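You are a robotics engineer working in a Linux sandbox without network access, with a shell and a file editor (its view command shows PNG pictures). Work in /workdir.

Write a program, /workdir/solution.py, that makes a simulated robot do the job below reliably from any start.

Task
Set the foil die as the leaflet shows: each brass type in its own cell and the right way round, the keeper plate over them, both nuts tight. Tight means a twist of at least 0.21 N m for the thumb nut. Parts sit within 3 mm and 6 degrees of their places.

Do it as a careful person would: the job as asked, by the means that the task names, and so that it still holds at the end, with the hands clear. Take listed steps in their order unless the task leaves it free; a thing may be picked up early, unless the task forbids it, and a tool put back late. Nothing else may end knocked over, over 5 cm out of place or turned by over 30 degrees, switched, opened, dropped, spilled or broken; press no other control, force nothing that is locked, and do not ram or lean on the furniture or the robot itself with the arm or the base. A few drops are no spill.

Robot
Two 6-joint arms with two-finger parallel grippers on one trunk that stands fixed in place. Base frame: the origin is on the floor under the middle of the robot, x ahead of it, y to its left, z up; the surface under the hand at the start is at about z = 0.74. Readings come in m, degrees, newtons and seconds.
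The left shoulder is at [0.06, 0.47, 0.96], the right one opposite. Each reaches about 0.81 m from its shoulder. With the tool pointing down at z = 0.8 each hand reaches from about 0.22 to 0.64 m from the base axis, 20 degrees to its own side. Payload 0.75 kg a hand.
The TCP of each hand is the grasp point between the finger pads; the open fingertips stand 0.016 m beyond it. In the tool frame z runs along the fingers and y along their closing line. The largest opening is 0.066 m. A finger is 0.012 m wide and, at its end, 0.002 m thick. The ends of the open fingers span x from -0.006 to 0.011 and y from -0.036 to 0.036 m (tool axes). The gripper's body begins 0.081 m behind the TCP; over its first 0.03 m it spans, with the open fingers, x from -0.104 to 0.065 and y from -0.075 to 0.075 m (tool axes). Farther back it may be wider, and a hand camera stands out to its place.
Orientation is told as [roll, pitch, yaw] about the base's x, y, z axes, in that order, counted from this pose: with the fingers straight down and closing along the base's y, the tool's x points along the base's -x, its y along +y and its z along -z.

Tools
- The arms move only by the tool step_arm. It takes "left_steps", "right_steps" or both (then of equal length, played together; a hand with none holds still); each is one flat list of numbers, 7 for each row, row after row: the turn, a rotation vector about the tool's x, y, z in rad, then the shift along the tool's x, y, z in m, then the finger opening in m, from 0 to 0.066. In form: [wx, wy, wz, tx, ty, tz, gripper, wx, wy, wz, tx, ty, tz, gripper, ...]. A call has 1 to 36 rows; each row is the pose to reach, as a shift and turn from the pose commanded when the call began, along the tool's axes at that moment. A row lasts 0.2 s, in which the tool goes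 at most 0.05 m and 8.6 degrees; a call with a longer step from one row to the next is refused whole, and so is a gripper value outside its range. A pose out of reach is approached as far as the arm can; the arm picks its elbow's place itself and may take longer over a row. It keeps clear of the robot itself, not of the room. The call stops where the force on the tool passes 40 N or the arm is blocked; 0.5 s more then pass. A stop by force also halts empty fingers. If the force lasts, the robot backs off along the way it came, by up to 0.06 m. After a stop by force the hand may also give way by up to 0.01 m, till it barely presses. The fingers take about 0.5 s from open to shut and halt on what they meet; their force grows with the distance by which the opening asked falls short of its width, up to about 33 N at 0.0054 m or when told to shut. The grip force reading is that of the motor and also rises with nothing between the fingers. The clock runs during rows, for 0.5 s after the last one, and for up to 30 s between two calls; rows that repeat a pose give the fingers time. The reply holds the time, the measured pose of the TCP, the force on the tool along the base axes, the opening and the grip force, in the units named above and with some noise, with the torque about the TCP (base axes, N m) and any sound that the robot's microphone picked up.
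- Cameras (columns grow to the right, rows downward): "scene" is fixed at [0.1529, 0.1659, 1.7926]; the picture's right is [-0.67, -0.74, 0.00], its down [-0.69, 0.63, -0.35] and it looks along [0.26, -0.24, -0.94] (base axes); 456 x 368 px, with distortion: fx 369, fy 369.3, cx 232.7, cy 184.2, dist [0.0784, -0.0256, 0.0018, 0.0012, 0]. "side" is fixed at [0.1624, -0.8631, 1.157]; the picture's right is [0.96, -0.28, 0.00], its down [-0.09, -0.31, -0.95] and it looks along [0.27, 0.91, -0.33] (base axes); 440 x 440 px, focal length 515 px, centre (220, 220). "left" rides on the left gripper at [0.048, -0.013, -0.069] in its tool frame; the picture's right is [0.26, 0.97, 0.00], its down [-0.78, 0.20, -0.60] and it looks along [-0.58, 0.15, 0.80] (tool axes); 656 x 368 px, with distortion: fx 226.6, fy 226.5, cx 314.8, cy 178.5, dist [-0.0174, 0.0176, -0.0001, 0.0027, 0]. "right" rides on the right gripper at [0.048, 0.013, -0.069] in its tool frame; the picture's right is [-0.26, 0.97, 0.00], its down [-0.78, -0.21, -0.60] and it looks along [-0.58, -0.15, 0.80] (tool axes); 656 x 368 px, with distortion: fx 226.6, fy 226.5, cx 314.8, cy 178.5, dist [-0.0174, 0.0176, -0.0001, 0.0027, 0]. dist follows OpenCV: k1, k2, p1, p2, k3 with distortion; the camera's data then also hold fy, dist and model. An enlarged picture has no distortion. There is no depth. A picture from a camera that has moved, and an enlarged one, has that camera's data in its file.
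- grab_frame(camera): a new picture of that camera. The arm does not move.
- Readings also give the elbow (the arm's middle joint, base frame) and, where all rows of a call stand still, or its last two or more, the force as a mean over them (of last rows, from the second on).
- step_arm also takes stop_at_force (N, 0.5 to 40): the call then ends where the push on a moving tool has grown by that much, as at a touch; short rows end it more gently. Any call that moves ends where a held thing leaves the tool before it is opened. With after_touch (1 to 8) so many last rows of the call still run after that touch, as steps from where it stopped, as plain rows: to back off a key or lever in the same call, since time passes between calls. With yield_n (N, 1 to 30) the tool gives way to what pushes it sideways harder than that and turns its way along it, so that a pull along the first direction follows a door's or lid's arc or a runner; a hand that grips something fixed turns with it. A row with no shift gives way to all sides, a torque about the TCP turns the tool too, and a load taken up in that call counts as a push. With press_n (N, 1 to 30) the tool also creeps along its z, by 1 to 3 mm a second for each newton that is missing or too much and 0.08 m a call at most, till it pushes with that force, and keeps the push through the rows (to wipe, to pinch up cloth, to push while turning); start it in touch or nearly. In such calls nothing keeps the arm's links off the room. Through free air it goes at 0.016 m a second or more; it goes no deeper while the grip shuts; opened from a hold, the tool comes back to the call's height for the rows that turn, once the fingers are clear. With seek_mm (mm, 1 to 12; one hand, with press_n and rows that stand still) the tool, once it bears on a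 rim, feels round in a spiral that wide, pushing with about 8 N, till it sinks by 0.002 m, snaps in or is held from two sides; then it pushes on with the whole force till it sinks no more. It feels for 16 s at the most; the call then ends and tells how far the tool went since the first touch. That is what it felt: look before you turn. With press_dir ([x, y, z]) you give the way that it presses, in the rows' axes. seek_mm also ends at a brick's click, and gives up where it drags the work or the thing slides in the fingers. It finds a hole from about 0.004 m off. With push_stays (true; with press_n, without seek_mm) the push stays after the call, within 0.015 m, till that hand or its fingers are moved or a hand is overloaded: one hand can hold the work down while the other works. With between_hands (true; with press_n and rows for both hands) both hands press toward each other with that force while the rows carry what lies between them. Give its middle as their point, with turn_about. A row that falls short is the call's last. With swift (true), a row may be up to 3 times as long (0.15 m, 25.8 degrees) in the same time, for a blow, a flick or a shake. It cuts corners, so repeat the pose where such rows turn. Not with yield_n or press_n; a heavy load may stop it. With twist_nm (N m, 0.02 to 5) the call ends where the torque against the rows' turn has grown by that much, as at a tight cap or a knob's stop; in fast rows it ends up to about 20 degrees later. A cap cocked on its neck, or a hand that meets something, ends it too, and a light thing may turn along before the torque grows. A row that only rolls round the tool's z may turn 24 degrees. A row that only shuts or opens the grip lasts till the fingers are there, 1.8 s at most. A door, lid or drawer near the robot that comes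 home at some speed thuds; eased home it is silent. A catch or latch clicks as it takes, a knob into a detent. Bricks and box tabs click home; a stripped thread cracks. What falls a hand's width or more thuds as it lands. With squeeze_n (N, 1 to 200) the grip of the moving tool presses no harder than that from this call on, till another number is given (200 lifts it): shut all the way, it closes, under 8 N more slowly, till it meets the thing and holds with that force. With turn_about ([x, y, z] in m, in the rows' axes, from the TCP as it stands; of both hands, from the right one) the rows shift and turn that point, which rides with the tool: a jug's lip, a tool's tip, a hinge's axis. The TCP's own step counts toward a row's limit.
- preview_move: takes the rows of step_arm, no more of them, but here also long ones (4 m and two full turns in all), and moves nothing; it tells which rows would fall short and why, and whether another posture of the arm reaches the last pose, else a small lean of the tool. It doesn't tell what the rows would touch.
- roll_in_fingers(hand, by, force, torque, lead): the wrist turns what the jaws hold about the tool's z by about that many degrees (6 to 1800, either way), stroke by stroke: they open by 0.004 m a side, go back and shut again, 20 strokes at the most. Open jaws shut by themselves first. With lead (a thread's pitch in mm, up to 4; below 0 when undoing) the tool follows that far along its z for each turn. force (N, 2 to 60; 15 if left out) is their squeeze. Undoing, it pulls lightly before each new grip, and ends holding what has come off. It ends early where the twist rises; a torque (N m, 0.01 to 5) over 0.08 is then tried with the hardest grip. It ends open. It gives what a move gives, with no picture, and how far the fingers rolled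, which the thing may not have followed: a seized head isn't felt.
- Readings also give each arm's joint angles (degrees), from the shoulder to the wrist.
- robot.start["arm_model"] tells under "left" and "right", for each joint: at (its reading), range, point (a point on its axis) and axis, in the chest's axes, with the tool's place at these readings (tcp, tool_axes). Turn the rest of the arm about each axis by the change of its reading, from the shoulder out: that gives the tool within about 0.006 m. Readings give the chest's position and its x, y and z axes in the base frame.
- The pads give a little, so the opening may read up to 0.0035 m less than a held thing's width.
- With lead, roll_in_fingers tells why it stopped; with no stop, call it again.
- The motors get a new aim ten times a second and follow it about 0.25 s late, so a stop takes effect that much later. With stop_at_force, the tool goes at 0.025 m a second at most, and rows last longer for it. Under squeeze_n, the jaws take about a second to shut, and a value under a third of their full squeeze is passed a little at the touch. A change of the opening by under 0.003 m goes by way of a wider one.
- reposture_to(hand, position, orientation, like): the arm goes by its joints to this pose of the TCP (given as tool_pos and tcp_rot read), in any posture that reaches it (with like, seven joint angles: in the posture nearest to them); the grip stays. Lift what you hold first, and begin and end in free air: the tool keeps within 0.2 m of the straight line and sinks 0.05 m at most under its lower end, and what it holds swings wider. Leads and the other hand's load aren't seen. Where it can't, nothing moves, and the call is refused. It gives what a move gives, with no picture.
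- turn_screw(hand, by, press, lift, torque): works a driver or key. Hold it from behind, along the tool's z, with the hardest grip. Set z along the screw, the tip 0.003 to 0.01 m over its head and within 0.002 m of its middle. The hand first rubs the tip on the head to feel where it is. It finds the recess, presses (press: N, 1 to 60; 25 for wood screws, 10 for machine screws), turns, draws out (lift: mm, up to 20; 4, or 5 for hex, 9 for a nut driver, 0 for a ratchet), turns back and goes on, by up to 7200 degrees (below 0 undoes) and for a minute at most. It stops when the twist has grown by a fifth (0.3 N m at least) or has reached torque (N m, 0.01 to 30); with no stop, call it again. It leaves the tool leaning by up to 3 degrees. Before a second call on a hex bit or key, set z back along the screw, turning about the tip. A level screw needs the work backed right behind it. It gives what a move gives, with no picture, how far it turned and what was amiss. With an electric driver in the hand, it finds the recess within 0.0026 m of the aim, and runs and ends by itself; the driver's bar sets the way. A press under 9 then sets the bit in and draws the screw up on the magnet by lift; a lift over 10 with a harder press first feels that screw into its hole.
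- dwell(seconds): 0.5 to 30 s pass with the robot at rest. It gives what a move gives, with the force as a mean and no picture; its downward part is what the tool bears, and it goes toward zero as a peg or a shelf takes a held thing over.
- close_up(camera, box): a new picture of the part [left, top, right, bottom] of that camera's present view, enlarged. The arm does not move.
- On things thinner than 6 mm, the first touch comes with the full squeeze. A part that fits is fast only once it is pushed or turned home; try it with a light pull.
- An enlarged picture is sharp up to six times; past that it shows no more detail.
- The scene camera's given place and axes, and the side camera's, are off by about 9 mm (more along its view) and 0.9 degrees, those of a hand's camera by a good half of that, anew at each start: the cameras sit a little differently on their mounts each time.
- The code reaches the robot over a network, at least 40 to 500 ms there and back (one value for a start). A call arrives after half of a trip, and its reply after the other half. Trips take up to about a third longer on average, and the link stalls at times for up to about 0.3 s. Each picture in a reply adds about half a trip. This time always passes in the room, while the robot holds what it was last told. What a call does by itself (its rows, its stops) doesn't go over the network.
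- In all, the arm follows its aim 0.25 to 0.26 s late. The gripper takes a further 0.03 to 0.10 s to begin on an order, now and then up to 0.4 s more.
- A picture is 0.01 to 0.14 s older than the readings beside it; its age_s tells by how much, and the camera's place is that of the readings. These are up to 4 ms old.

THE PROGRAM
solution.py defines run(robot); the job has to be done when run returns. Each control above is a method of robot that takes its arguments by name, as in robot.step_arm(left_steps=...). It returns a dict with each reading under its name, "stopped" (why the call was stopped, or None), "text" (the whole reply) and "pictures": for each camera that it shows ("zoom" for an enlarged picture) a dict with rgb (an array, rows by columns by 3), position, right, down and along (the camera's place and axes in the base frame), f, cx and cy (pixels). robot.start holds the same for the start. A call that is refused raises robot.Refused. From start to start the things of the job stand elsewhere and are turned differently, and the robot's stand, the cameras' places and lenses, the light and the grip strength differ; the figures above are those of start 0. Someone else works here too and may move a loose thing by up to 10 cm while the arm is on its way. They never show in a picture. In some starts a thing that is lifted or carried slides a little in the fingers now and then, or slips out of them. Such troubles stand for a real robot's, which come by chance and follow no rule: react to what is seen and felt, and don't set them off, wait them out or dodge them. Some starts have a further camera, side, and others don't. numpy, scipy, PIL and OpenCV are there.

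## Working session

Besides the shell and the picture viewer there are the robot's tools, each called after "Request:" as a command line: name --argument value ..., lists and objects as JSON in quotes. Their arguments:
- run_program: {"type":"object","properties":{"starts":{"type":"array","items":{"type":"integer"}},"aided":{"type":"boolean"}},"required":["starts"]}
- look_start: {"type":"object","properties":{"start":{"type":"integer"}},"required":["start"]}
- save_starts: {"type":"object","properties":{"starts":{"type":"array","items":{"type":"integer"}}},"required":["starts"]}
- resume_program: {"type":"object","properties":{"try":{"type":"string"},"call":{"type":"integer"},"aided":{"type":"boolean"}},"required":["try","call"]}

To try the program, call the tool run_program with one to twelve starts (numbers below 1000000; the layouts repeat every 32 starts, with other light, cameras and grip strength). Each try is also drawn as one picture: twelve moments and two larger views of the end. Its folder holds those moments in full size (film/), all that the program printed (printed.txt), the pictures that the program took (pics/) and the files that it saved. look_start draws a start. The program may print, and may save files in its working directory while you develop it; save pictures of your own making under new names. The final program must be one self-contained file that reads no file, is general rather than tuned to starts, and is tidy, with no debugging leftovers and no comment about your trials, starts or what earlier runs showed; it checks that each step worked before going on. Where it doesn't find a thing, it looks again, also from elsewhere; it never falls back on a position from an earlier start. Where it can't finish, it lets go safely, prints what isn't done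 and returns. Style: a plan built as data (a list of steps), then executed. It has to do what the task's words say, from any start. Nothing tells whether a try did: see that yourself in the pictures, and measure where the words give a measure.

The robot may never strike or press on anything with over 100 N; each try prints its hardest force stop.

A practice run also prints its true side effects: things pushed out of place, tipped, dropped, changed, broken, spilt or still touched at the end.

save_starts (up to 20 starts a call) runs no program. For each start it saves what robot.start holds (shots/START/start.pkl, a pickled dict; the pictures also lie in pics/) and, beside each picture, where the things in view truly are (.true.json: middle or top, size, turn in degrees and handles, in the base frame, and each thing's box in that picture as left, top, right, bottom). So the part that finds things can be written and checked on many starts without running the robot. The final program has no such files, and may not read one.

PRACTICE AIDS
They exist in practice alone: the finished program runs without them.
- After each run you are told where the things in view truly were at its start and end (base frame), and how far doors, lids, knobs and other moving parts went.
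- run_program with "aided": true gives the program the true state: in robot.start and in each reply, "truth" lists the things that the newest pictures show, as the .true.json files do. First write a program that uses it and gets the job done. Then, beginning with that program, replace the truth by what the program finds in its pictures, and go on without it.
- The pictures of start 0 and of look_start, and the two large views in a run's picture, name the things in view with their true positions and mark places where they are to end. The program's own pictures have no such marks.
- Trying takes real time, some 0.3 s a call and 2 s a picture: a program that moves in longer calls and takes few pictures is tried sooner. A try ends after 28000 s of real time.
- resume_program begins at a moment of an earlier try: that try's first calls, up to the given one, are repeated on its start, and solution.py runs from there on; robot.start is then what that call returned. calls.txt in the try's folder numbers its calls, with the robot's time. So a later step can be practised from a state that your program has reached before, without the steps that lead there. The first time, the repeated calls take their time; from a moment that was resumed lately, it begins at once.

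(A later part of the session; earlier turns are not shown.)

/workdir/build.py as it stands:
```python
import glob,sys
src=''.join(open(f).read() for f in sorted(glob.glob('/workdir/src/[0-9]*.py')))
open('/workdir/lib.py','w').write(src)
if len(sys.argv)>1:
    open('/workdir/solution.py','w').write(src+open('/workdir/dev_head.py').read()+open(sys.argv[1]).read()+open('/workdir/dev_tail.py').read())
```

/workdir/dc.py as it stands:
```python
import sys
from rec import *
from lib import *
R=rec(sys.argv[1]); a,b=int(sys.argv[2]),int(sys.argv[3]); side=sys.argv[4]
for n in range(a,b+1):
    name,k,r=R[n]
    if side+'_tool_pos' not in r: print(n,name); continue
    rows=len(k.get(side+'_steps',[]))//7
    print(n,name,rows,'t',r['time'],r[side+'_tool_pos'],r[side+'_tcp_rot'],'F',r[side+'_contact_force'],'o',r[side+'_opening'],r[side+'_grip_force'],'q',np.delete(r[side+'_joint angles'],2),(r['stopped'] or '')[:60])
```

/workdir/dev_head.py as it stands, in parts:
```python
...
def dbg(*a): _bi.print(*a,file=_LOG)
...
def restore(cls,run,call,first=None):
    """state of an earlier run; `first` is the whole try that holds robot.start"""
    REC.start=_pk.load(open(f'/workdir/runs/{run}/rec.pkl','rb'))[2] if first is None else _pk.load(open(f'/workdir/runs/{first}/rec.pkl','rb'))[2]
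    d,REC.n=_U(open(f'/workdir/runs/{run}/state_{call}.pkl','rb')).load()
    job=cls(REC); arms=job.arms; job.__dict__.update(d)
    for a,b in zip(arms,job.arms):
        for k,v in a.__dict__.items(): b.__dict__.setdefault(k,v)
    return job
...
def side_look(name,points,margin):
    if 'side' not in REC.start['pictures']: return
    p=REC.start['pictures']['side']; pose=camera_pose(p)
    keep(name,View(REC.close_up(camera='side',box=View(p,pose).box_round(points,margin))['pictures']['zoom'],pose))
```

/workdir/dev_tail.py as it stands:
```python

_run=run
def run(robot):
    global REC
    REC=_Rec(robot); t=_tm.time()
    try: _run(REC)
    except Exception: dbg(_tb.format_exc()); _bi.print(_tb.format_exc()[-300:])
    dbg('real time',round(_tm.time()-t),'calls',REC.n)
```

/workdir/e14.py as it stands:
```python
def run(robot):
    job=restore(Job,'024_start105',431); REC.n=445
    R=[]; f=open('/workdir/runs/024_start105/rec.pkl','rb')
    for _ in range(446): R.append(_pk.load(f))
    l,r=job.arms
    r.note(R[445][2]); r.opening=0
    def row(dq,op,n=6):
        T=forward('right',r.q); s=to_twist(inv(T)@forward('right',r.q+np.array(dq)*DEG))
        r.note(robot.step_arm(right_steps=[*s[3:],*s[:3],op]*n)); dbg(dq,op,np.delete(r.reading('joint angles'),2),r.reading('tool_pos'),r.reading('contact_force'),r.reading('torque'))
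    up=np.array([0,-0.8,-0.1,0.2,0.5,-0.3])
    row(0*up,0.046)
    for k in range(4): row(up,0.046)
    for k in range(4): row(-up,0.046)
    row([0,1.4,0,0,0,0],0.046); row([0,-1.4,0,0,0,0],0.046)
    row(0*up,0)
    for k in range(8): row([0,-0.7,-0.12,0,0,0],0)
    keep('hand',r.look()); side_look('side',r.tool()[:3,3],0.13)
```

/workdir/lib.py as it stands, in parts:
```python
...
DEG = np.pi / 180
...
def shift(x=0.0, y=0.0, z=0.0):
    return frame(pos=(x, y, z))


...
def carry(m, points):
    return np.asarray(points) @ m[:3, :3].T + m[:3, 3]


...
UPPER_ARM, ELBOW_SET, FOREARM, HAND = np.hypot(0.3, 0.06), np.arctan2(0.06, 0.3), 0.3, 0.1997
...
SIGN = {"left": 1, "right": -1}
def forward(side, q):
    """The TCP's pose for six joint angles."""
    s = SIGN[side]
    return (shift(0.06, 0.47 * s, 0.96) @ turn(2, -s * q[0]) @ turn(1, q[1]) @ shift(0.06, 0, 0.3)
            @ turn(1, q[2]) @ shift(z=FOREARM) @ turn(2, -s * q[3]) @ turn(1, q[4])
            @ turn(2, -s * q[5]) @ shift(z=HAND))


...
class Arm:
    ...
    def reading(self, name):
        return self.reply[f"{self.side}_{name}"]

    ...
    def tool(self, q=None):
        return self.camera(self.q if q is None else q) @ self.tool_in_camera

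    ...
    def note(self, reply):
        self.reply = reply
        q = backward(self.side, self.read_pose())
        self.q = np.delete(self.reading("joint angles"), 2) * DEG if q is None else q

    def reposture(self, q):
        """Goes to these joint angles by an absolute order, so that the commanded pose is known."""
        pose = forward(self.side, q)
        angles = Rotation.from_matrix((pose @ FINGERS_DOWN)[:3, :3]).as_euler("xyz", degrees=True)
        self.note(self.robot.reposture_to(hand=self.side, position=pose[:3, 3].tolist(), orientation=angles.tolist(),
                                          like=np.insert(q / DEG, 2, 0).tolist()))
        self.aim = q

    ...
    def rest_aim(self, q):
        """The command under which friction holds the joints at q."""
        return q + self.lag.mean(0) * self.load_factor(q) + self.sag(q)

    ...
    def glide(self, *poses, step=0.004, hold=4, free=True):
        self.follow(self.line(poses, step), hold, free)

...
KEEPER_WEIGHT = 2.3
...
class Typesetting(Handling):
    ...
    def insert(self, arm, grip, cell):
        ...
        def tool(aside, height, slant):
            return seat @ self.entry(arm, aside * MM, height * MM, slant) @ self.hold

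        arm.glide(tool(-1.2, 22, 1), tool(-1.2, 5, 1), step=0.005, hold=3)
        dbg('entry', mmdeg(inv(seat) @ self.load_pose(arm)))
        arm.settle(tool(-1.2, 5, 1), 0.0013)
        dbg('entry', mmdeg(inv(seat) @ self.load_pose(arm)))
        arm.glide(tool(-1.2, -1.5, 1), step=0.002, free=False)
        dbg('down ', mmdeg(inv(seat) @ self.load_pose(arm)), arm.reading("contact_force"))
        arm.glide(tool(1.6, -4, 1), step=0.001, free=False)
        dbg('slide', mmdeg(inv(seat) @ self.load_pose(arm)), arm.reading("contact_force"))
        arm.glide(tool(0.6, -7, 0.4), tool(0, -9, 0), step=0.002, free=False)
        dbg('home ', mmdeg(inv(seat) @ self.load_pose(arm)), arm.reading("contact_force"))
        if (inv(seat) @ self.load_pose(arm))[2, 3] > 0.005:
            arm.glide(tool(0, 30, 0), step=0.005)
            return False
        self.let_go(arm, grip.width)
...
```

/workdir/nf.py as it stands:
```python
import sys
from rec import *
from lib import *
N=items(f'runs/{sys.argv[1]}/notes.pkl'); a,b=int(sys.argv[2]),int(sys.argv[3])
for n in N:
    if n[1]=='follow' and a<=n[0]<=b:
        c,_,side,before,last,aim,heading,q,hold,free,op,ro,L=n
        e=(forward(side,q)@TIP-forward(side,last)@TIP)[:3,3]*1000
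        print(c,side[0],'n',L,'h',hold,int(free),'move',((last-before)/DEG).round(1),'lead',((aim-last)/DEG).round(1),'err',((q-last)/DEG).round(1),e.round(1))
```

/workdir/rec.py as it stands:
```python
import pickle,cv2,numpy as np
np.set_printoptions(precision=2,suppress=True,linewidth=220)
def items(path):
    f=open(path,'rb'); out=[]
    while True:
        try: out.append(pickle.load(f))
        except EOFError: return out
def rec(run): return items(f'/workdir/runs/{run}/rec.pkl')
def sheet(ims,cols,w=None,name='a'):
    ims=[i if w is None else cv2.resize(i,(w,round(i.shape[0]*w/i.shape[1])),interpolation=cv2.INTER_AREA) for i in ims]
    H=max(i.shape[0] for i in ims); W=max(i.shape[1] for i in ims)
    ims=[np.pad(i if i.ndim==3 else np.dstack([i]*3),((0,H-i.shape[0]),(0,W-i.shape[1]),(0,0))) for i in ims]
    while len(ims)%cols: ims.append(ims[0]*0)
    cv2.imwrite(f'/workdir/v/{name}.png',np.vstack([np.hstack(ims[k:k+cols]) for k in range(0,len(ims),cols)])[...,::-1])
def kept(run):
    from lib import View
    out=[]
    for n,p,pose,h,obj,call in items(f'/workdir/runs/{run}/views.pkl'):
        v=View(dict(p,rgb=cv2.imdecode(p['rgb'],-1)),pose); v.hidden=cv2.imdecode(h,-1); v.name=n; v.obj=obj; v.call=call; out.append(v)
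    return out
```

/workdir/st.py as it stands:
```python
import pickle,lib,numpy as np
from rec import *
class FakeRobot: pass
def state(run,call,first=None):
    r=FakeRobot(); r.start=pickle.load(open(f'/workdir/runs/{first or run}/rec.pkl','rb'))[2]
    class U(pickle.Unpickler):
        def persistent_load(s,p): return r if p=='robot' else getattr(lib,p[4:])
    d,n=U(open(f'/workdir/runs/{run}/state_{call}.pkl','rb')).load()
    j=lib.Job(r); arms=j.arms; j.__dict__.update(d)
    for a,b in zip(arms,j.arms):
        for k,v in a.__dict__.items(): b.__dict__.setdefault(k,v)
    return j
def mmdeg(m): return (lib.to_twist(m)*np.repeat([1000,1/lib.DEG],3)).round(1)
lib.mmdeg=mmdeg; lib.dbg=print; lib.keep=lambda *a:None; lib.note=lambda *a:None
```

View /workdir/v/a.png

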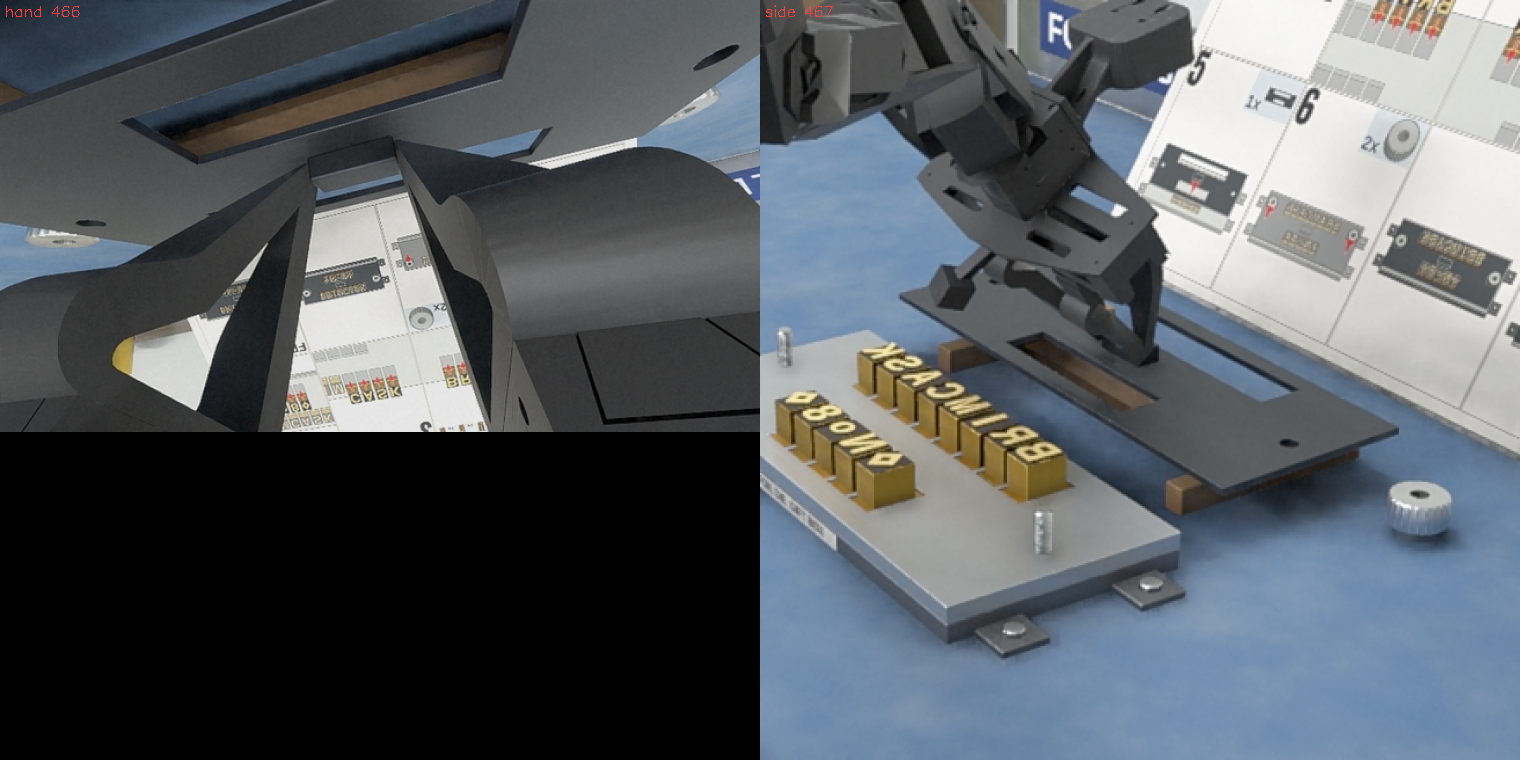

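```bash
cd /workdir && python3 tq.py 029_start105 0 30; grep -rn "STIFFNESS" *.py src | grep -v "^lib\|^solution" | head
```

```text
1 r q [ 43.3  67.7  37.4 -26.9  49.1  59.7] q-aim [-0.  -0.   0.1  0.1 -0.1 -0. ] tau [ 1.5 -0.9 -2.1 -0.  -1.8 -0.1] 
2 r q [ 43.3  67.7  37.2 -26.9  49.7  59.5] q-aim [-0.   0.7 -0.1 -0.1 -0.   0.1] tau [ 1.8 -0.6 -2.8  0.1 -2.8  0. ] 
3 r q [ 43.3  67.6  36.8 -26.7  50.6  59. ] q-aim [-0.   1.5 -0.3 -0.1  0.3 -0.1] tau [-0.5  3.7  2.1  0.2  0.4 -0. ] 
4 r q [ 43.3  66.8  36.9 -26.3  50.9  58.8] q-aim [-0.   1.5 -0.2  0.1  0.1 -0. ] tau [ 1.3  1.3 -1.6  0.2 -2.4  0. ] 
5 r q [ 43.3  66.   36.4 -26.1  51.5  58.7] q-aim [-0.1  1.5 -0.6  0.1  0.3  0.1] tau [ 1.6 -0.6 -3.9 -0.1 -4.  -0. ] 
6 r q [ 43.3  66.   36.8 -26.7  51.   59.3] q-aim [-0.   0.6 -0.3 -0.3  0.3  0.5] tau [ 0.4 -0.4 -2.2 -0.1 -2.2  0. ] 
7 r q [ 43.3  66.   37.3 -26.8  50.2  59.4] q-aim [-0.  -0.2  0.1 -0.2 -0.   0.3] tau [ 0.7 -1.5 -3.  -0.3 -2.5 -0.1] 
8 r q [ 43.3  66.   37.7 -26.7  49.5  59.6] q-aim [-0.  -0.9  0.5  0.1 -0.3  0.2] tau [-0.7 -0.5  0.2 -0.1  0.5 -0. ] 
9 r q [ 43.3  65.9  38.1 -27.5  48.7  60.6] q-aim [-0.  -1.8  0.7 -0.5 -0.6  0.8] tau [ 0.3 -2.  -1.9 -0.1 -1.   0. ] 
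10 r q [ 43.4  67.4  38.1 -27.4  48.7  60.8] q-aim [ 0.  -1.7  0.6 -0.4 -0.5  1.1] tau [-0.7 -1.4  0.2 -0.1  1.   0. ] 
11 r q [ 43.4  67.4  38.2 -27.4  48.7  60.6] q-aim [ 0.  -0.4  0.8 -0.5 -0.5  0.9] tau [ 0.5 -1.7 -3.  -0.2 -2.3  0.1] 
12 r q [ 43.4  67.4  37.8 -27.4  48.9  60.5] q-aim [ 0.  -0.4  0.5 -0.4 -0.3  0.8] tau [ 1.5 -2.5 -3.6 -0.1 -2.6  0. ] 
13 r q [ 43.4  67.2  38.  -27.3  49.   60.7] q-aim [ 0.   0.1  0.8 -0.3 -0.3  1. ] tau [ 1.   0.2 -2.2  0.  -2.4  0. ] 
14 r q [ 43.4  67.2  37.9 -27.3  49.1  60.3] q-aim [ 0.   0.8  0.8 -0.3 -0.1  0.6] tau [ 0.3  2.5  0.4  0.1 -0.9 -0. ] 
15 r q [ 43.4  67.2  37.5 -27.2  49.3  60.4] q-aim [ 0.   1.5  0.5 -0.2  0.1  0.7] tau [ 0.6  3.6  0.8  0.4 -1.   0. ] 
16 r q [ 43.4  67.1  37.4 -27.1  49.2  60.1] q-aim [ 0.   2.1  0.6 -0.2 -0.   0.4] tau [ 0.6  4.7  1.8  0.5 -0.5 -0. ] 
17 r q [ 43.4  66.9  36.7 -27.1  49.8  60.2] q-aim [ 0.   2.7 -0.  -0.1  0.6  0.5] tau [ 0.1  6.1  3.1  0.5  0.3 -0. ] 
18 r q [ 43.4  66.7  36.9 -27.1  49.4  60.2] q-aim [ 0.1  3.2  0.3 -0.2  0.2  0.5] tau [ 2.9  3.9 -2.3  0.5 -4.6 -0. ] 
19 r q [ 43.4  66.7  36.9 -27.   49.5  59.9] q-aim [ 0.1  3.8  0.3 -0.1  0.3  0.2] tau [ 1.4  6.   0.2  0.5 -2.9 -0. ] 
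20 r q [ 43.5  66.7  36.8 -26.9  49.3  60.2] q-aim [0. 0. 0. 0. 0. 0.] tau [ 0.8 -0.4 -1.6 -0.1 -1.6 -0. ] STOP
src/20_arm.py:8:STIFFNESS = np.array([43, 200, 300, 30, 40, 10])
src/20_arm.py:165:        return self.weight * (heights[:6] - heights[6]) * 1e4 / STIFFNESS
```

```bash
cd /workdir && for r in 019 020 021 022 023; do echo $r; grep -n "gripped 0.03\|KEEPER\|== call" runs/${r}_start0/log.txt | head -5; done; python3 nf.py 022_start0 0 1000 | head -24; echo; python3 nf.py 024_start103 385 410; echo;  python3 nf.py 024_start105 420 450
```

```text
019
7:== call 495 rolled t 1389.0 real 36
12:== call 498 rolled t 1420.6 real 71
17:== call 501 rolled t 1455.7 real 98
22:== call 504 rolled t 1488.4 real 132
27:== call 507 rolled t 1533.9 real 173
020
021
3:== call 545 near t 1536.4 real 7
26:== call 571 near t 1611.6 real 64
48:== call 594 end t 1674.5 real 120
022
1:== call 372 (17, 'lay the keeper', ()) t 0 real 0
7:KEEPER right lean 42 1.3491256740092572
10:gripped 0.0315 32.9
16:== call 399 (18, 'start the left nut', (0,)) t 1093.6 real 48
25:== call 416 (19, 'start the right nut', (1,)) t 1141.0 real 75
023
1:== call 431 (20, 'tighten the left nut', (0,)) t 0 real 0
52:== call 524 (21, 'tighten the right nut', (1,)) t 1479.1 real 167
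102:== call 615 (22, 'clear the hands', ()) t 1772.1 real 336
373 r n 14 h 2 1 move [ -4.   18.1 -30.   -9.  -13.7  51.1] lead [-0.2 -0.4 -1.   0.1 -0.1 -0.1] err [ 0.1 -0.1  0.5 -0.3 -0.3  0.3] [-0.8 -0.5 -1.7]
375 r n 16 h 4 1 move [ 0.9  8.4 -6.1  0.3 -2.3 -0.3] lead [ 0.1 -0.4 -1.1  0.3 -0.  -0.2] err [ 0.1  0.4 -0.8 -0.   0.3  0. ] [ 0.5  1.1 -0.5]
376 r n 13 h 4 0 move [  1.3  -9.2  19.2   0.5 -10.   -0.6] lead [ 0.1 -2.9 -0.   0.3 -0.1 -0.2] err [-0.1 -0.2 -0.5 -0.1  0.4  0.4] [2.6 0.6 5.4]
377 r n 10 h 2 1 move [-0.1 -4.7 -1.7 -0.2  6.6  0. ] lead [-0.2 -3.  -0.9  0.2  0.4 -0.1] err [ 0.1  0.   0.2 -0.4  0.2  0.4] [-1.  -1.  -1.9]
378 r n 28 h 2 1 move [-69.9 -70.   72.9   5.1  21.2 -30.5] lead [-0.2 -1.3 -0.   0.3  0.4 -0.2] err [ 0.2 -0.  -0.   0.2  0.1  0. ] [0.5 1.5 0.3]
382 r n 41 h 2 1 move [ 77.   80.5 -91.3 -42.5  -8.3  92.2] lead [ 0.1 -0.5 -1.   0.3 -0.1 -0.1] err [0.  0.4 0.5 0.4 0.  0.1] [-3.1 -1.4 -9.1]
384 r n 9 h 4 1 move [-0.5  4.7 -0.7 -2.5 -4.4  2.9] lead [-0.3 -0.6 -1.1  0.2 -0.1 -0.2] err [-0.   0.4 -0.7  0.3  0.4  0.1] [ 0.7  0.  -0.8]
386 r n 7 h 2 1 move [ 0.  -5.1  0.5  2.4  3.7 -3.6] lead [-0.1 -3.6 -1.1 -0.2  0.1 -0.2] err [ 0.   0.4 -0.5 -0.3  0.1  0.3] [ 1.  -0.  -1.2]
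387 r n 12 h 4 1 move [ 10.3 -20.8  42.9 -17.7  -6.   34.5] lead [ 0.1 -3.1 -0.1 -0.3  0.3 -0.2] err [ 0.1  0.4 -0.  -0.3  0.1  0.7] [-0.4 -0.5 -3.5]
389 r n 3 h 4 1 move [-0.6 -0.3  3.  -3.4 -4.3  5.1] lead [-0.3 -3.2 -0.1 -0.2 -0.2 -0.4] err [-0.   0.2 -0.1  0.1  0.2 -0.2] [ 0.3 -1.  -1.6]
390 r n 1 h 4 1 move [ 0.  -0.2  0.1 -0.1 -0.2  0.2] lead [ 0.1 -3.2 -0.1 -0.2 -0.2 -0.3] err [ 0.   0.1 -0.  -0.1  0.1  0.1] [-0.1 -0.4 -1.1]
391 r n 1 h 4 1 move [-0.  -0.1  0.   0.1 -0.1 -0.1] lead [-0.3 -3.2 -0.1 -0.1 -0.3 -0.2] err [-0.1  0.1 -0.   0.  -0.2 -0. ] [ 0.4 -0.1 -1. ]
392 r n 13 h 4 0 move [ 0.1  1.  -0.  -1.1 -0.4  1.4] lead [ 0.1 -3.2 -0.1 -0.2  0.3 -0.3] err [ 0.1 -0.3 -0.1  0.1  0.4  0.1] [-0.3  0.4  3. ]
393 r n 30 h 4 0 move [ 0.3  2.4 -2.3  0.7  1.8 -2.1] lead [-0.3 -1.  -0.9 -0.1  0.4 -0.2] err [-0.1 -0.2  0.2  0.2 -0.2 -0.7] [-0.2  0.   1.1]
394 r n 3 h 4 0 move [ 0.1  0.6 -0.2 -0.5  0.   1.2] lead [-0.1 -1.  -0.9 -0.2  0.1 -0.3] err [ 0.  -0.1  0.1  0.1 -0.  -0.6] [-0.2  0.2  0.8]
395 r n 4 h 4 0 move [-0.   0.9 -0.2 -0.7 -0.3  1.4] lead [-0.1 -1.  -0.9 -0.2 -0.2 -0.3] err [ 0.1 -0.1 -0.1  0.   0.2 -0.5] [-0.3  1.   1.4]
397 r n 7 h 2 1 move [ 0.  -4.7  0.2  4.1  2.5 -5.5] lead [-0.1 -2.9 -0.8  0.3  0.3 -0.2] err [ 0.  -0.  -0.3  0.4  0.1 -0.1] [0.1 1.  1.3]
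398 r n 6 h 2 1 move [ -1.9  -5.6  -0.   23.9   3.6 -11.1] lead [-0.3 -2.9 -0.3  0.2  0.3 -0.2] err [ 0.   0.1 -0.3  0.2  0.2  0. ] [0.1 0.8 0.5]
401 r n 37 h 2 1 move [ -85.2  -54.4   49.6   36.    10.7 -115. ] lead [-0.3 -1.5  0.   0.2  0.2 -0.2] err [ 0.1 -0.5  0.2 -0.3 -0.   0.3] [-0.8  0.3  1.3]
402 l n 26 h 2 1 move [ 50.9  72.9 -80.2  -3.2 -13.7  22.2] lead [ 0.3 -0.6 -0.4  0.1 -0.2  0. ] err [ 0.1  0.1 -0.2  0.1  0.5 -0. ] [-1.7 -1.  -0.9]
404 l n 10 h 4 1 move [-0.2  4.9  0.3  0.3 -5.4 -0.4] lead [-0.2 -0.7 -0.4  0.  -0.3  0.1] err [-0.2 -0.1  0.2  0.3  0.1 -0.1] [0.1 1.8 0.4]
405 l n 1 h 4 1 move [ 0.2  0.1 -0.2 -0.3 -0.1  0.1] lead [ 0.3 -0.6 -0.4  0.  -0.4  0. ] err [ 0.   0.  -0.2  0.3  0.2 -0.2] [-0.2 -1.5  0.9]
406 l n 1 h 4 1 move [-0.  -0.   0.2 -0.3 -0.2  0.2] lead [-0.2 -3.3  0.1 -0.  -0.4  0. ] err [-0.1 -0.1 -0.3 -0.1  0.1 -0. ] [2.2 0.9 2.7]
408 l n 7 h 2 1 move [-0.  -4.8 -0.4 -0.2  5.2  0.3] lead [ 0.  -3.3 -0.4 -0.  -0.   0. ] err [-0.   0.3 -0.2  0.1  0.3  0. ] [-0.9  0.  -2.2]

386 r n 9 h 4 1 move [ 0.1  5.5  0.6  1.  -5.9 -1.5] lead [ 0.1 -0.4 -0.1  0.2 -0.2 -0.1] err [ 0.1 -0.1  0.1 -0.1 -0.2  0.2] [-0.2  0.7  0.8]
388 r n 7 h 2 1 move [ 0.  -5.4 -1.  -0.9  6.4  1.2] lead [-0.1 -2.6 -0.5 -0.   0.1  0.1] err [-0.2  0.1  0.1  0.4  0.  -0.6] [ 0.  -1.  -1.6]
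389 r n 11 h 2 1 move [-26.6  -4.5   9.2  12.   -7.4 -35.8] lead [-0.2 -0.3 -0.1  0.2 -0.2 -0.2] err [-0.1 -0.2  0.1  0.   0.4  0. ] [-1.  -1.   0.9]
392 r n 7 h 3 1 move [ 0.1  3.7  0.3  2.  -4.1 -2.5] lead [ 0.1 -0.3 -0.2  0.2 -0.3 -0.2] err [ 0.   0.2 -0.3 -0.2  0.2  0.2] [ 0.1  0.4 -0.5]
393 r n 4 h 4 0 move [-0.   0.6  0.3  0.6 -1.  -0.8] lead [-0.1 -0.3 -0.1  0.3 -0.3 -0.3] err [ 0.1  0.  -0.4 -0.5  0.8  0.5] [-0.4  0.   0.8]
394 r n 6 h 4 0 move [-0.1 -0.3  1.5  1.  -1.5 -1.1] lead [-0.2 -2.4 -0.1  0.3 -0.3 -0.3] err [ 0.1  0.  -0.4  0.3 -0.1 -0.1] [1.5 2.7 1.8]
395 r n 10 h 4 0 move [ 1.5  4.3 -8.7 -9.6 10.7 10.4] lead [ 0.1 -0.3 -0.5 -0.1  0.1  0.3] err [ 0.  -0.1 -0.1  0.1  0.2  0. ] [-0.4  0.7  1.1]
397 r n 7 h 2 1 move [ 0.  -4.3 -0.9 -1.   5.1  1.5] lead [-0.1 -2.6 -0.5 -0.1  0.1  0.3] err [-0.  -0.2  0.2  0.  -0.2  0. ] [-0.2 -0.6  0.3]
399 r n 25 h 2 1 move [  3.8  27.6 -48.9 -42.8   2.1 112.7] lead [ 0.1 -0.4 -0.6 -0.1  0.1  0.3] err [ 0.  -0.1 -0.1  0.2  0.4  0. ] [-0.7 -0.4  0.7]
401 r n 11 h 4 1 move [-0.4  5.8  0.  -2.2 -5.1  3.6] lead [-0.2 -0.4 -0.6 -0.2 -0.3  0.3] err [-0.1 -0.  -0.5  0.3  0.3 -0.2] [1.2 0.1 2.7]
402 r n 1 h 4 1 move [ 0.1  0.   0.5 -0.3 -0.3  0.2] lead [ 0.1 -0.4 -0.1 -0.2 -0.4  0.3] err [-0.1  0.  -0.5  0.2  0.2 -0.2] [1.4 0.4 2.6]
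403 r n 1 h 4 1 move [ 0.1 -0.   0.5 -0.2 -0.2  0.2] lead [ 0.1 -1.8  0.  -0.3 -0.4  0.4] err [ 0.1  0.1 -0.1 -0.1  0.   0.2] [-0.3  0.8 -0.4]
405 r n 7 h 2 1 move [ 0.  -4.8 -0.   2.   4.2 -3.2] lead [-0.  -3.6 -0.8 -0.1 -0.2 -0.3] err [-0.   1.2 -0.8  0.3  0.  -0.5] [-0.3  0.1 -9.6]
406 r n 14 h 4 1 move [ 12.4 -27.3  54.1 -21.3 -14.2  38. ] lead [ 0.1 -3.1 -0.1 -0.6 -0.4  0.3] err [-10.6  22.4 -38.8  17.2   8.1 -30.2] [134.1   3.8 -31.9]

421 r n 7 h 2 1 move [ 0.  -5.4 -1.  -0.9  6.3  1.3] lead [-0.  -2.8 -0.8 -0.2  0.2  0.3] err [-0.  -0.   0.1 -0.3 -0.2  0.2] [ 1.  -0.8 -0.6]
422 r n 8 h 2 1 move [-19.1  -0.4   1.9   9.4  -5.7 -25.6] lead [-0.1 -2.8 -0.1  0.2 -0.2 -0.1] err [ 0.1  0.1  0.1  0.2  0.  -0.2] [-1.5  0.2 -1.4]
425 r n 7 h 3 1 move [-0.   3.3 -0.   0.9 -3.1 -1.6] lead [-0.  -0.3 -0.1  0.1 -0.3 -0.1] err [ 0.  -0.   0.1  0.1 -0.  -0. ] [-0.5 -0.2 -0.4]
426 r n 4 h 4 0 move [-0.   0.7 -0.   0.2 -0.8 -0.3] lead [-0.  -0.3 -0.5  0.1 -0.2 -0.1] err [-0.   0.2 -0.1  0.4  0.2 -0.3] [-1.2  0.3 -1.7]
427 r n 4 h 4 0 move [-0.  -0.6  1.3 -0.  -1.1 -0.2] lead [-0.  -2.8 -0.1  0.  -0.2 -0.1] err [ 0.1  0.  -0.4  0.2 -0.  -0. ] [1.4 2.7 2.1]
428 r n 10 h 4 0 move [  1.1   4.9 -10.   -7.6  12.    8. ] lead [ 0.1 -0.3 -0.9 -0.1  0.3  0.2] err [ 0.1 -0.2  0.2  0.2 -0.2 -0.1] [-0.4  0.9  1. ]
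430 r n 7 h 2 1 move [ 0.  -4.  -1.  -0.7  4.9  1.2] lead [-0.  -3.  -0.9 -0.1  0.3  0.2] err [-0.  -0.2  0.4  0.  -0.3 -0.1] [-0.5 -0.7 -0.2]
432 r n 13 h 2 1 move [ -4.3  15.9 -28.3  -9.8  -7.3  52.7] lead [-0.2 -0.3 -1.  -0.1 -0.2  0.2] err [ 0.   0.1  0.   0.2 -0.   0.1] [-0.6  0.4 -1. ]
434 r n 17 h 4 1 move [ 1.3  8.8 -6.3 -0.1 -2.6 -0.1] lead [ 0.1 -0.3 -1.  -0.  -0.2  0.1] err [ 0.   0.4 -0.6 -0.2  0.3  0.5] [ 0.6  0.1 -1.5]
435 r n 8 h 4 0 move [ 1.  -5.1 10.5  0.3 -5.5 -0.7] lead [ 0.1 -3.3 -0.1  0.1 -0.3 -0.1] err [-0.2 -0.2 -0.5 -0.1  0.2 -0.1] [ 3.7 -0.5  4.9]
436 r n 10 h 2 1 move [-0.1 -4.1 -2.5 -0.   7.1  0.3] lead [-0.2 -3.3 -0.8  0.1  0.4  0.2] err [-0.  -0.2  0.3  0.3  0.2  0.1] [-1.4 -0.4  0. ]
437 r n 28 h 2 1 move [-68.7 -73.1  81.7   5.1   9.8 -30.7] lead [-0.2 -1.4 -0.1  0.1  0.3 -0.1] err [-0.3 -0.   0.1  0.2 -0.1 -0.5] [-0.3 -1.2 -0.1]
441 r n 39 h 2 1 move [ 74.9  80.3 -94.2 -36.1  -3.4  88.5] lead [ 0.1 -0.4 -0.9 -0.1 -0.3  0.2] err [ 0.   0.2  0.2  0.2 -0.2  0. ] [-1.   0.3 -3.7]
443 r n 10 h 4 1 move [-0.9  4.6  0.7 -0.1 -5.   0.3] lead [-0.1 -0.5 -0.9 -0.2 -0.3  0.2] err [ 0.  -0.1 -0.   0.2 -0.  -0.1] [-0.4  1.3  1.5]
444 r n 1 h 4 1 move [-0.   0.1  0.  -0.2  0.   0.1] lead [-0.1 -0.5 -0.5 -0.2  0.3  0.2] err [ 0.1 -0.1  0.2 -0.1  0.1 -0. ] [-0.8 -0.  -0.4]
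446 r n 7 h 2 1 move [ 0.  -4.7 -0.3  1.8  4.4 -3. ] lead [-0.  -3.8 -1.1 -0.2  0.1  0. ] err [-0.   4.1  0.5 -0.2 -1.   1.7] [ -8.2  -7.3 -49.8]
```

```bash
cd /workdir && cat > t4.py <<'E'
import glob,re
from st import *
from lib import *
def G(side,q,load=0):
    # moments from guessed masses, about the shoulder axis
    s=SIGN[side]; T=forward(side,q); sh=np.array([0.06,0.47*s,0.96]); u=np.array([np.cos(-s*q[0]),np.sin(-s*q[0]),0])
    e=UPPER_ARM*np.sin(q[1]+ELBOW_SET); f=np.sin(q[1]+q[2]); w=e+0.3*f; h=T[:3,2]@u
    return 9.81*(0.79*0.69*e+0.32*(e+0.105*f)+0.41*(e+0.25*f)+0.115*(w+0.047*h)+0.7*(w+0.09*h)+load*(w+0.2157*h))
if __name__=='__main__':
  for run in sorted(glob.glob('runs/024_*'))+sorted(glob.glob('runs/015_*')):
    try: N=items(run+'/notes.pkl')
    except Exception as e: continue
    for side in SIGN:
        up=[];dn=[]
        for n in N:
            if n[1]=='follow' and len(n)==13:
                c,_,sd,before,last,aim,heading,q,hold,free,op,ro,L=n
                if sd!=side or not free or hold<2 or abs(last[1]-before[1])<2*DEG: continue
                (up if heading[1]<0 else dn).append((G(side,q),(q-aim)[1]/DEG))
        if len(up)>5:
            up=np.array(up);dn=np.array(dn)
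            pu=np.polyfit(up[:,0],up[:,1],1); pd=np.polyfit(dn[:,0],dn[:,1],1)
            print(run[5:],side,len(up),'up',pu.round(3),'at 10.5: %.2f'%np.polyval(pu,10.5),'sd %.2f'%np.std(up[:,1]-np.polyval(pu,up[:,0])),'max %.2f'%up[:,1].max(),'Gmax %.1f'%up[:,0].max(),'down',pd.round(3),'%.2f'%np.polyval(pd,10.5))
  print(G('right',np.array([43.3,67.7,37.3,-27,49.2,59.7])*DEG),G('right',np.array([43.3,67.7,37.3,-27,49.2,59.7])*DEG,.23))
  print(G('right',np.array([41.4,68.1,37.6,-34.4,47.7,58.3])*DEG,.23),G('right',np.array([47.4,68.8,37.6,-37.8,44.6,63.])*DEG,.23),G('right',np.array([57.8,43.6,80.5,-53.7,42.5,94.8])*DEG,.23))
E
python3 t4.py
```

```text
024_start100 left 23 up [0.27 0.63] at 10.5: 3.48 sd 0.18 max 3.76 Gmax 9.9 down [ 0.13 -0.73] 0.61
024_start100 right 30 up [0.25 1.04] at 10.5: 3.64 sd 0.24 max 3.92 Gmax 9.7 down [-0.03  0.67] 0.37
024_start101 left 31 up [0.26 0.64] at 10.5: 3.33 sd 0.15 max 3.39 Gmax 9.9 down [ 0.11 -0.59] 0.55
024_start101 right 37 up [0.27 0.78] at 10.5: 3.57 sd 0.14 max 3.58 Gmax 9.9 down [ 0.11 -0.56] 0.60
024_start102 left 27 up [0.25 0.69] at 10.5: 3.33 sd 0.17 max 3.42 Gmax 9.7 down [ 0.09 -0.4 ] 0.51
024_start102 right 39 up [0.24 0.72] at 10.5: 3.26 sd 0.16 max 3.31 Gmax 10.0 down [ 0.13 -0.71] 0.60
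024_start103 left 29 up [0.23 0.8 ] at 10.5: 3.24 sd 0.16 max 3.36 Gmax 9.8 down [ 0.04 -0.11] 0.33
024_start103 right 43 up [ 0.53 -0.71] at 10.5: 4.87 sd 3.30 max 25.43 Gmax 10.1 down [ 0.14 -0.8 ] 0.70
024_start104 left 19 up [0.26 0.68] at 10.5: 3.39 sd 0.14 max 3.39 Gmax 9.8 down [ 0.08 -0.3 ] 0.51
024_start104 right 20 up [0.27 0.44] at 10.5: 3.27 sd 0.20 max 3.34 Gmax 9.8 down [ 0.07 -0.15] 0.58
024_start105 left 34 up [0.26 0.72] at 10.5: 3.41 sd 0.19 max 3.57 Gmax 9.9 down [ 0.08 -0.42] 0.43
024_start105 right 44 up [0.29 0.57] at 10.5: 3.67 sd 0.69 max 7.83 Gmax 10.0 down [ 0.1  -0.55] 0.50
024_start98 left 20 up [0.27 0.5 ] at 10.5: 3.35 sd 0.16 max 3.26 Gmax 9.8 down [0.02 0.14] 0.34
024_start98 right 19 up [0.27 0.62] at 10.5: 3.44 sd 0.24 max 3.70 Gmax 9.9 down [ 0.13 -0.71] 0.64
024_start99 left 14 up [0.3  0.28] at 10.5: 3.48 sd 0.13 max 3.28 Gmax 9.7 down [-0.07  0.77] 0.06
024_start99 right 20 up [0.25 0.75] at 10.5: 3.42 sd 0.12 max 3.35 Gmax 9.9 down [ 0.1 -0.6] 0.46
10.070793331996187 11.624466960372771
11.649608618514423 11.700368344594375 9.797127884313728
```

```bash
cd /workdir && for s in 98 100 102 104; do echo "== $s"; grep -n "left the tool\|held thing" -B7 -A2 runs/024_start$s/log.txt | cut -c1-260 | head -14; n=$(grep -o "#[0-9]* STOPPED.*held" runs/024_start$s/log.txt | head -1 | sed 's/#\([0-9]*\).*/\1/'); side=$(grep "STOPPED.*held" runs/024_start$s/log.txt | head -1 | grep -o "left hand\|right hand" | cut -d' ' -f1); python3 dc.py 024_start$s $((n-2)) $((n+1)) $side | cut -c1-170; done
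```

```text
== 98
151-home  [ 0.8 -0.7  0.4 -0.2 -0.5  0.1] [-14.4, 11.8, 3.1]
152-seated A 0.98 88 0.47 [ 0.7 -0.5  0.3 -0.3  0.2  0.1]
153-== call 223 (10, 'set a type', ([0, 1, 2, 3], 2)) t 568.2 real 318
154-MOVE S left lean 12 0.022 [0.49 0.3 ] None
155-refind S 0.98 134 0.73 [-0.3  0.6 -0.2 -0.1  0.4 -0.5]
156-at grip [ 1.2 -2.5  1.6 -0.3 -0.2 -0.1]
157-gripped 0.0212 22.1
158:  #231 STOPPED step_arm stopped in row 12 (left hand): the held thing left the tool; the commanded pose is now the measured one
159-TROUBLE set a type the left arm was stopped
160-spot [560. 134.] nut 0.64 0.12 [560.31 133.99 740.04]
229 step_arm 3 t 581.7 [0.4828, 0.3119, 0.7757] [-1.6, -14.2, -58.7] F [-2.3, 1.2, 0.1] o 0.0212 22.1 q [ 15.7  31.7 104.   18.5  36.4 -57.5] 
230 step_arm 10 t 584.4 [0.4831, 0.3111, 0.8258] [-1.8, -14.3, -58.9] F [6.2, -0.4, -1.2] o 0.0212 21.6 q [ 15.7  25.6 102.7  16.2  43.6 -54.4] 
231 step_arm 16 t 587.4 [0.514, 0.1001, 0.8145] [0.3, -19.5, -83.7] F [14.8, -9.3, -4.6] o 0.0 16.0 q [ 34.3  47.8  64.7  17.6  55.7 -57.9] stopped in row 12 (left hand):
232 reposture_to 0 t 588.3 [0.5146, 0.1009, 0.8149] [0.6, -19.6, -83.6] F [9.9, -7.0, -0.7] o 0.0 15.7 q [ 34.2  47.6  65.   17.5  55.2 -57.8] 
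== 100
102-home  [-0.3  0.7 -0.9  0.1 -0.1 -0.2] [-11.2, -7.8, 3.1]
103-seated B 0.98 105 0.5 [-0.   0.  -0.5 -0.1 -0.4 -0.2]
104-== call 146 (8, 'set a type', ([0, 1, 2, 3], 0)) t 343.3 real 197
105-MOVE S left lean 22 0.022 [0.34 0.26] None
106-refind S 0.97 140 0.75 [ 1.5 -0.7 -0.5 -0.3 -0.3  0. ]
107-at grip [ 0.1 -0.3  0.4  0.  -0.  -0. ]
108-gripped 0.0214 24.3
109:  #153 STOPPED step_arm stopped in row 8 (left hand): the held thing left the tool; the commanded pose is now the measured one
110-TROUBLE set a type the left arm was stopped
111-spot [180. 566.] nut 0.07 0.0 [193.5 552.  740. ]
151 step_arm 15 t 363.2 [0.3524, 0.262, 0.77] [0.7, -21.2, 114.6] F [-3.2, 2.0, 0.0] o 0.0364 0.2 q [ 40.   34.3 102.4  -9.3  63.2 160.3] 
152 step_arm 3 t 364.6 [0.3525, 0.2615, 0.7701] [0.8, -21.1, 114.6] F [-0.4, -0.3, -0.7] o 0.0214 24.3 q [ 40.   34.3 102.4  -9.1  63.2 160.2] 
153 step_arm 10 t 366.8 [0.3535, 0.2598, 0.816] [0.8, -20.6, 114.7] F [-1.7, 1.3, 3.1] o 0.0 17.8 q [ 40.   28.3 101.7  -8.5  69.2 159.1] stopped in row 8 (left hand): th
154 reposture_to 0 t 367.7 [0.3538, 0.2596, 0.8157] [0.7, -20.5, 114.8] F [-0.9, 0.8, -2.1] o 0.0 18.2 q [ 40.   28.3 101.7  -8.5  69.  159.2] 
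== 102
181-home  [-0.4  0.6  0.   0.2 -0.2  0.3] [-14.1, -14.0, 2.9]
182-seated C 0.98 66 0.52 [-0.2  0.  -0.1 -0.3 -0.2 -1.1]
183-== call 265 (12, 'set a type', ([8, 9, 10, 11, 12], 0)) t 636.4 real 361
184-MOVE diamond left lean 12 0.022 [0.58 0.17] None
185-refind diamond 0.98 121 0.73 [ 0.1 -1.1 -0.2  0.1 -0.2 -0.1]
186-at grip [ 0.8 -0.6 -2.1 -0.2  0.1 -0.1]
187-gripped 0.0214 21.9
188:  #273 STOPPED step_arm stopped in row 10 (left hand): the held thing left the tool; the commanded pose is now the measured one
189-TROUBLE set a type the left arm was stopped
190-spot [ 626. -250.] N 0.95 0.79 [ 623.47 -247.64  739.55]
271 step_arm 6 t 658.7 [0.5695, 0.1864, 0.7672] [0.0, -9.9, -104.6] F [9.5, -4.8, -1.3] o 0.0363 0.0 q [ 25.8  60.4  47.6  10.3  70.4 -82.2] 
272 step_arm 3 t 659.9 [0.5695, 0.1863, 0.7674] [0.0, -10.0, -104.6] F [5.0, -2.5, -1.0] o 0.0214 21.9 q [ 25.8  60.4  47.6  10.3  70.4 -82.2] 
273 step_arm 10 t 662.6 [0.5705, 0.1861, 0.8177] [0.2, -9.9, -104.6] F [-6.5, 3.7, -0.6] o 0.0 16.6 q [ 25.8  56.1  46.   10.   75.9 -81.1] stopped in row 10 (left hand):
274 reposture_to 0 t 663.4 [0.5705, 0.1861, 0.8188] [0.2, -10.0, -104.6] F [-0.2, -0.6, -0.1] o 0.0 16.1 q [ 25.8  56.1  45.9  10.   76.  -81.1] 
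== 104
154-home  [ 0.7 -0.7 -0.3 -0.2  0.2  0.1] [-14.2, 12.0, 2.7]
155-seated A 0.98 118 0.62 [ 0.9 -0.2  0.2  0.   0.1  0. ]
156-== call 225 (10, 'set a type', ([0, 1, 2, 3], 2)) t 579.9 real 318
157-MOVE S left lean 12 0.022 [0.43 0.33] None
158-refind S 0.98 150 0.79 [ 1.  -0.1  0.2 -0.4 -0.2 -0.1]
159-at grip [-0.   0.7  0.5  0.2  0.2  0.1]
160-gripped 0.0211 33.3
161:  #230 STOPPED step_arm stopped in row 10 (left hand): the held thing left the tool; the commanded pose is now the measured one
162-TROUBLE set a type the left arm was stopped
163-spot [422. 324.] nut 0.64 0.11 [422.22 323.85 740.01]
228 step_arm 15 t 592.1 [0.4553, 0.3331, 0.7704] [-1.9, -10.0, 25.8] F [-3.4, 2.7, -1.8] o 0.0362 0.0 q [ 22.   28.4 111.1 -11.3  32.8  56.7] 
229 step_arm 3 t 593.6 [0.4554, 0.3326, 0.7706] [-2.0, -10.0, 26.0] F [-3.6, 1.6, 1.7] o 0.0211 33.3 q [ 22.   28.4 111.1 -11.2  32.8  56.8] 
230 step_arm 10 t 596.4 [0.4562, 0.3309, 0.8207] [-2.3, -10.0, 25.9] F [3.4, -0.8, 0.2] o 0.0 25.2 q [ 22.1  21.7 110.   -9.   40.3  54.2] stopped in row 10 (left hand): 
231 reposture_to 0 t 597.5 [0.4562, 0.3309, 0.8207] [-2.3, -10.0, 25.9] F [-4.2, 1.8, -1.8] o 0.0 25.0 q [ 22.1  21.7 110.   -9.   40.3  54.2] 
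```

```bash
cd /workdir && cat > t5.py <<'E'
import json,numpy as np,pickle,glob
d=pickle.load(open('dies.pkl','rb')); print(type(d), (list(d.items())[:2] if isinstance(d,dict) else d[:2]))
for s in range(32):
    things={}
    for f in glob.glob(f'shots/{s}/pics/*.true.json'):
        t=json.load(open(f)); t=t if isinstance(t,list) else t['things']
        for o in t: things[(o['name'],tuple(o['centre']))]=o
    k=[o for o in things.values() if 'keeper' in o['name']][0]
    n=[o['centre'][:2] for o in things.values() if 'nut' in o['name']]
    x,y=k['centre'][:2]; sg=np.sign(y) or 1
    end=max(abs(y),0.095)
    print(s,x,y,k['yaw']+90,'slide',round(end-abs(y),3),[(round(a-x,3),round((b-y)*sg,3)) for a,b in n],['WAY' for a,b in n if 0<(b-y)*sg<end-abs(y)+0.138+0.014+0.02 and 0.595-0.054-0.02<a<x+0.054+0.02])
E
python3 t5.py
```

```text
<class 'dict'> [(0, array([[ 0.99939083,  0.0348995 ,  0.        ,  0.46354336],
       [-0.0348995 ,  0.99939083,  0.        , -0.04145092],
       [ 0.        ,  0.        ,  1.        ,  0.756     ],
       [ 0.        ,  0.        ,  0.        ,  1.        ]])), (1, array([[ 1.   ,  0.   ,  0.   ,  0.48 ],
       [ 0.   ,  1.   ,  0.   , -0.051],
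       [ 0.   ,  0.   ,  1.   ,  0.756],
       [ 0.   ,  0.   ,  0.   ,  1.   ]]))]
0 0.633 -0.018 5.0 slide 0.077 [(0.018, np.float64(-0.176)), (-0.032, np.float64(0.21))] ['WAY']
1 0.622 -0.05 0.0 slide 0.045 [(-0.054, np.float64(-0.192)), (0.04, np.float64(0.177))] ['WAY']
2 0.641 0.03 6.0 slide 0.065 [(-0.074, np.float64(0.267)), (0.01, np.float64(-0.18))] []
3 0.654 0.042 0.0 slide 0.053 [(0.085, np.float64(0.184)), (-0.022, np.float64(-0.17))] []
4 0.623 -0.027 -7.0 slide 0.068 [(0.037, np.float64(-0.25)), (0.059, np.float64(0.258))] []
5 0.644 -0.03 9.0 slide 0.065 [(0.006, np.float64(-0.18)), (-0.084, np.float64(0.29))] []
6 0.648 -0.06 -3.0 slide 0.035 [(0.043, np.float64(-0.254)), (-0.065, np.float64(0.312))] []
7 0.642 -0.09 1.0 slide 0.005 [(0.052, np.float64(-0.226)), (0.027, np.float64(0.246))] []
8 0.622 0.0 0.0 slide 0.095 [(0.024, 0.206), (-0.017, -0.32)] ['WAY']
9 0.62 -0.043 1.0 slide 0.052 [(0.067, np.float64(-0.185)), (0.026, np.float64(0.179))] ['WAY']
10 0.618 -0.083 -4.0 slide 0.012 [(0.05, np.float64(-0.178)), (-0.045, np.float64(0.218))] []
11 0.635 -0.073 -2.0 slide 0.022 [(0.035, np.float64(-0.184)), (-0.052, np.float64(0.276))] []
12 0.655 -0.115 -2.0 slide 0.0 [(-0.038, np.float64(-0.307)), (0.022, np.float64(0.223))] []
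13 0.619 -0.063 6.0 slide 0.032 [(-0.004, np.float64(-0.257)), (0.035, np.float64(0.205))] []
14 0.627 -0.099 10.0 slide 0.0 [(-0.074, np.float64(-0.222)), (0.061, np.float64(0.187))] []
15 0.618 -0.095 3.0 slide 0.0 [(0.01, np.float64(-0.183)), (0.048, np.float64(0.292))] []
16 0.632 0.017 -4.0 slide 0.078 [(-0.138, np.float64(0.259)), (0.043, np.float64(-0.275))] []
17 0.631 0.081 0.0 slide 0.014 [(-0.055, np.float64(0.206)), (0.037, np.float64(-0.259))] []
18 0.65 -0.051 2.0 slide 0.044 [(-0.06, np.float64(-0.19)), (-0.02, np.float64(0.224))] []
19 0.639 -0.086 -8.0 slide 0.009 [(0.027, np.float64(-0.211)), (0.027, np.float64(0.187))] []
20 0.628 -0.013 -5.0 slide 0.082 [(0.027, np.float64(-0.243)), (0.034, np.float64(0.179))] ['WAY']
21 0.644 0.069 1.0 slide 0.026 [(-0.01, np.float64(0.198)), (-0.075, np.float64(-0.307))] []
22 0.627 0.018 6.0 slide 0.077 [(0.039, np.float64(0.213)), (0.056, np.float64(-0.25))] ['WAY']
23 0.633 0.05 0.0 slide 0.045 [(0.037, np.float64(0.249)), (-0.047, np.float64(-0.236))] []
24 0.626 0.036 0.0 slide 0.059 [(-0.072, np.float64(0.181)), (-0.042, np.float64(-0.179))] ['WAY']
25 0.618 0.012 2.0 slide 0.083 [(0.079, np.float64(0.214)), (0.02, np.float64(-0.189))] []
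26 0.628 -0.102 -1.0 slide 0.0 [(0.034, np.float64(-0.175)), (0.034, np.float64(0.213))] []
27 0.621 -0.069 8.0 slide 0.026 [(0.003, np.float64(-0.246)), (0.02, np.float64(0.193))] ['WAY']
28 0.637 -0.036 9.0 slide 0.059 [(0.055, np.float64(-0.218)), (-0.034, np.float64(0.254))] []
29 0.618 -0.098 -4.0 slide 0.0 [(0.038, np.float64(-0.241)), (-0.114, np.float64(0.287))] []
30 0.642 0.022 -7.0 slide 0.073 [(0.044, np.float64(0.268)), (0.048, np.float64(-0.229))] []
31 0.63 -0.075 -6.0 slide 0.02 [(0.053, np.float64(-0.19)), (0.051, np.float64(0.242))] []
```

```bash
cd /workdir && cat > e15.py <<'E'
def run(robot):
    job=restore(Job,'024_start105',431); REC.n=445
    R=[]; f=open('/workdir/runs/024_start105/rec.pkl','rb')
    for _ in range(446): R.append(_pk.load(f))
    l,r=job.arms
    r.note(R[445][2]); r.opening=0
    r.reposture(r.rest_aim(r.q))
    r.weight=KEEPER_WEIGHT
    base=r.tool()
    def rad(): return norm((carry(r.tool(),(0,0,-HAND))-r.shoulder)[:2])
    for k in range(1,5):
        p=shift(0,-0.02*k,0)@base
        r.glide(p,step=0.003,free=False)
        dbg('slid',k,round(rad(),3),(r.tool()-p)[:3,3]*1000,r.reading('contact_force'),r.q/DEG)
        r.glide(shift(z=0.015)@p,step=0.004,free=False)
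        dbg('lift',k,round(rad(),3),(r.tool()-p)[:3,3]*1000,r.reading('contact_force'),(r.q-r.aim)/DEG)
        side_look('side',r.tool()[:3,3],0.16)
        r.glide(p,step=0.004,free=False)
    r.glide(shift(z=0.045)@p,step=0.004,free=False)
    dbg('lift',k,round(rad(),3),(r.tool()-p)[:3,3]*1000,r.reading('contact_force'),(r.q-r.aim)/DEG)
    side_look('side',r.tool()[:3,3],0.16)
E
python3 build.py e15.py
```

```text
(no output)
```

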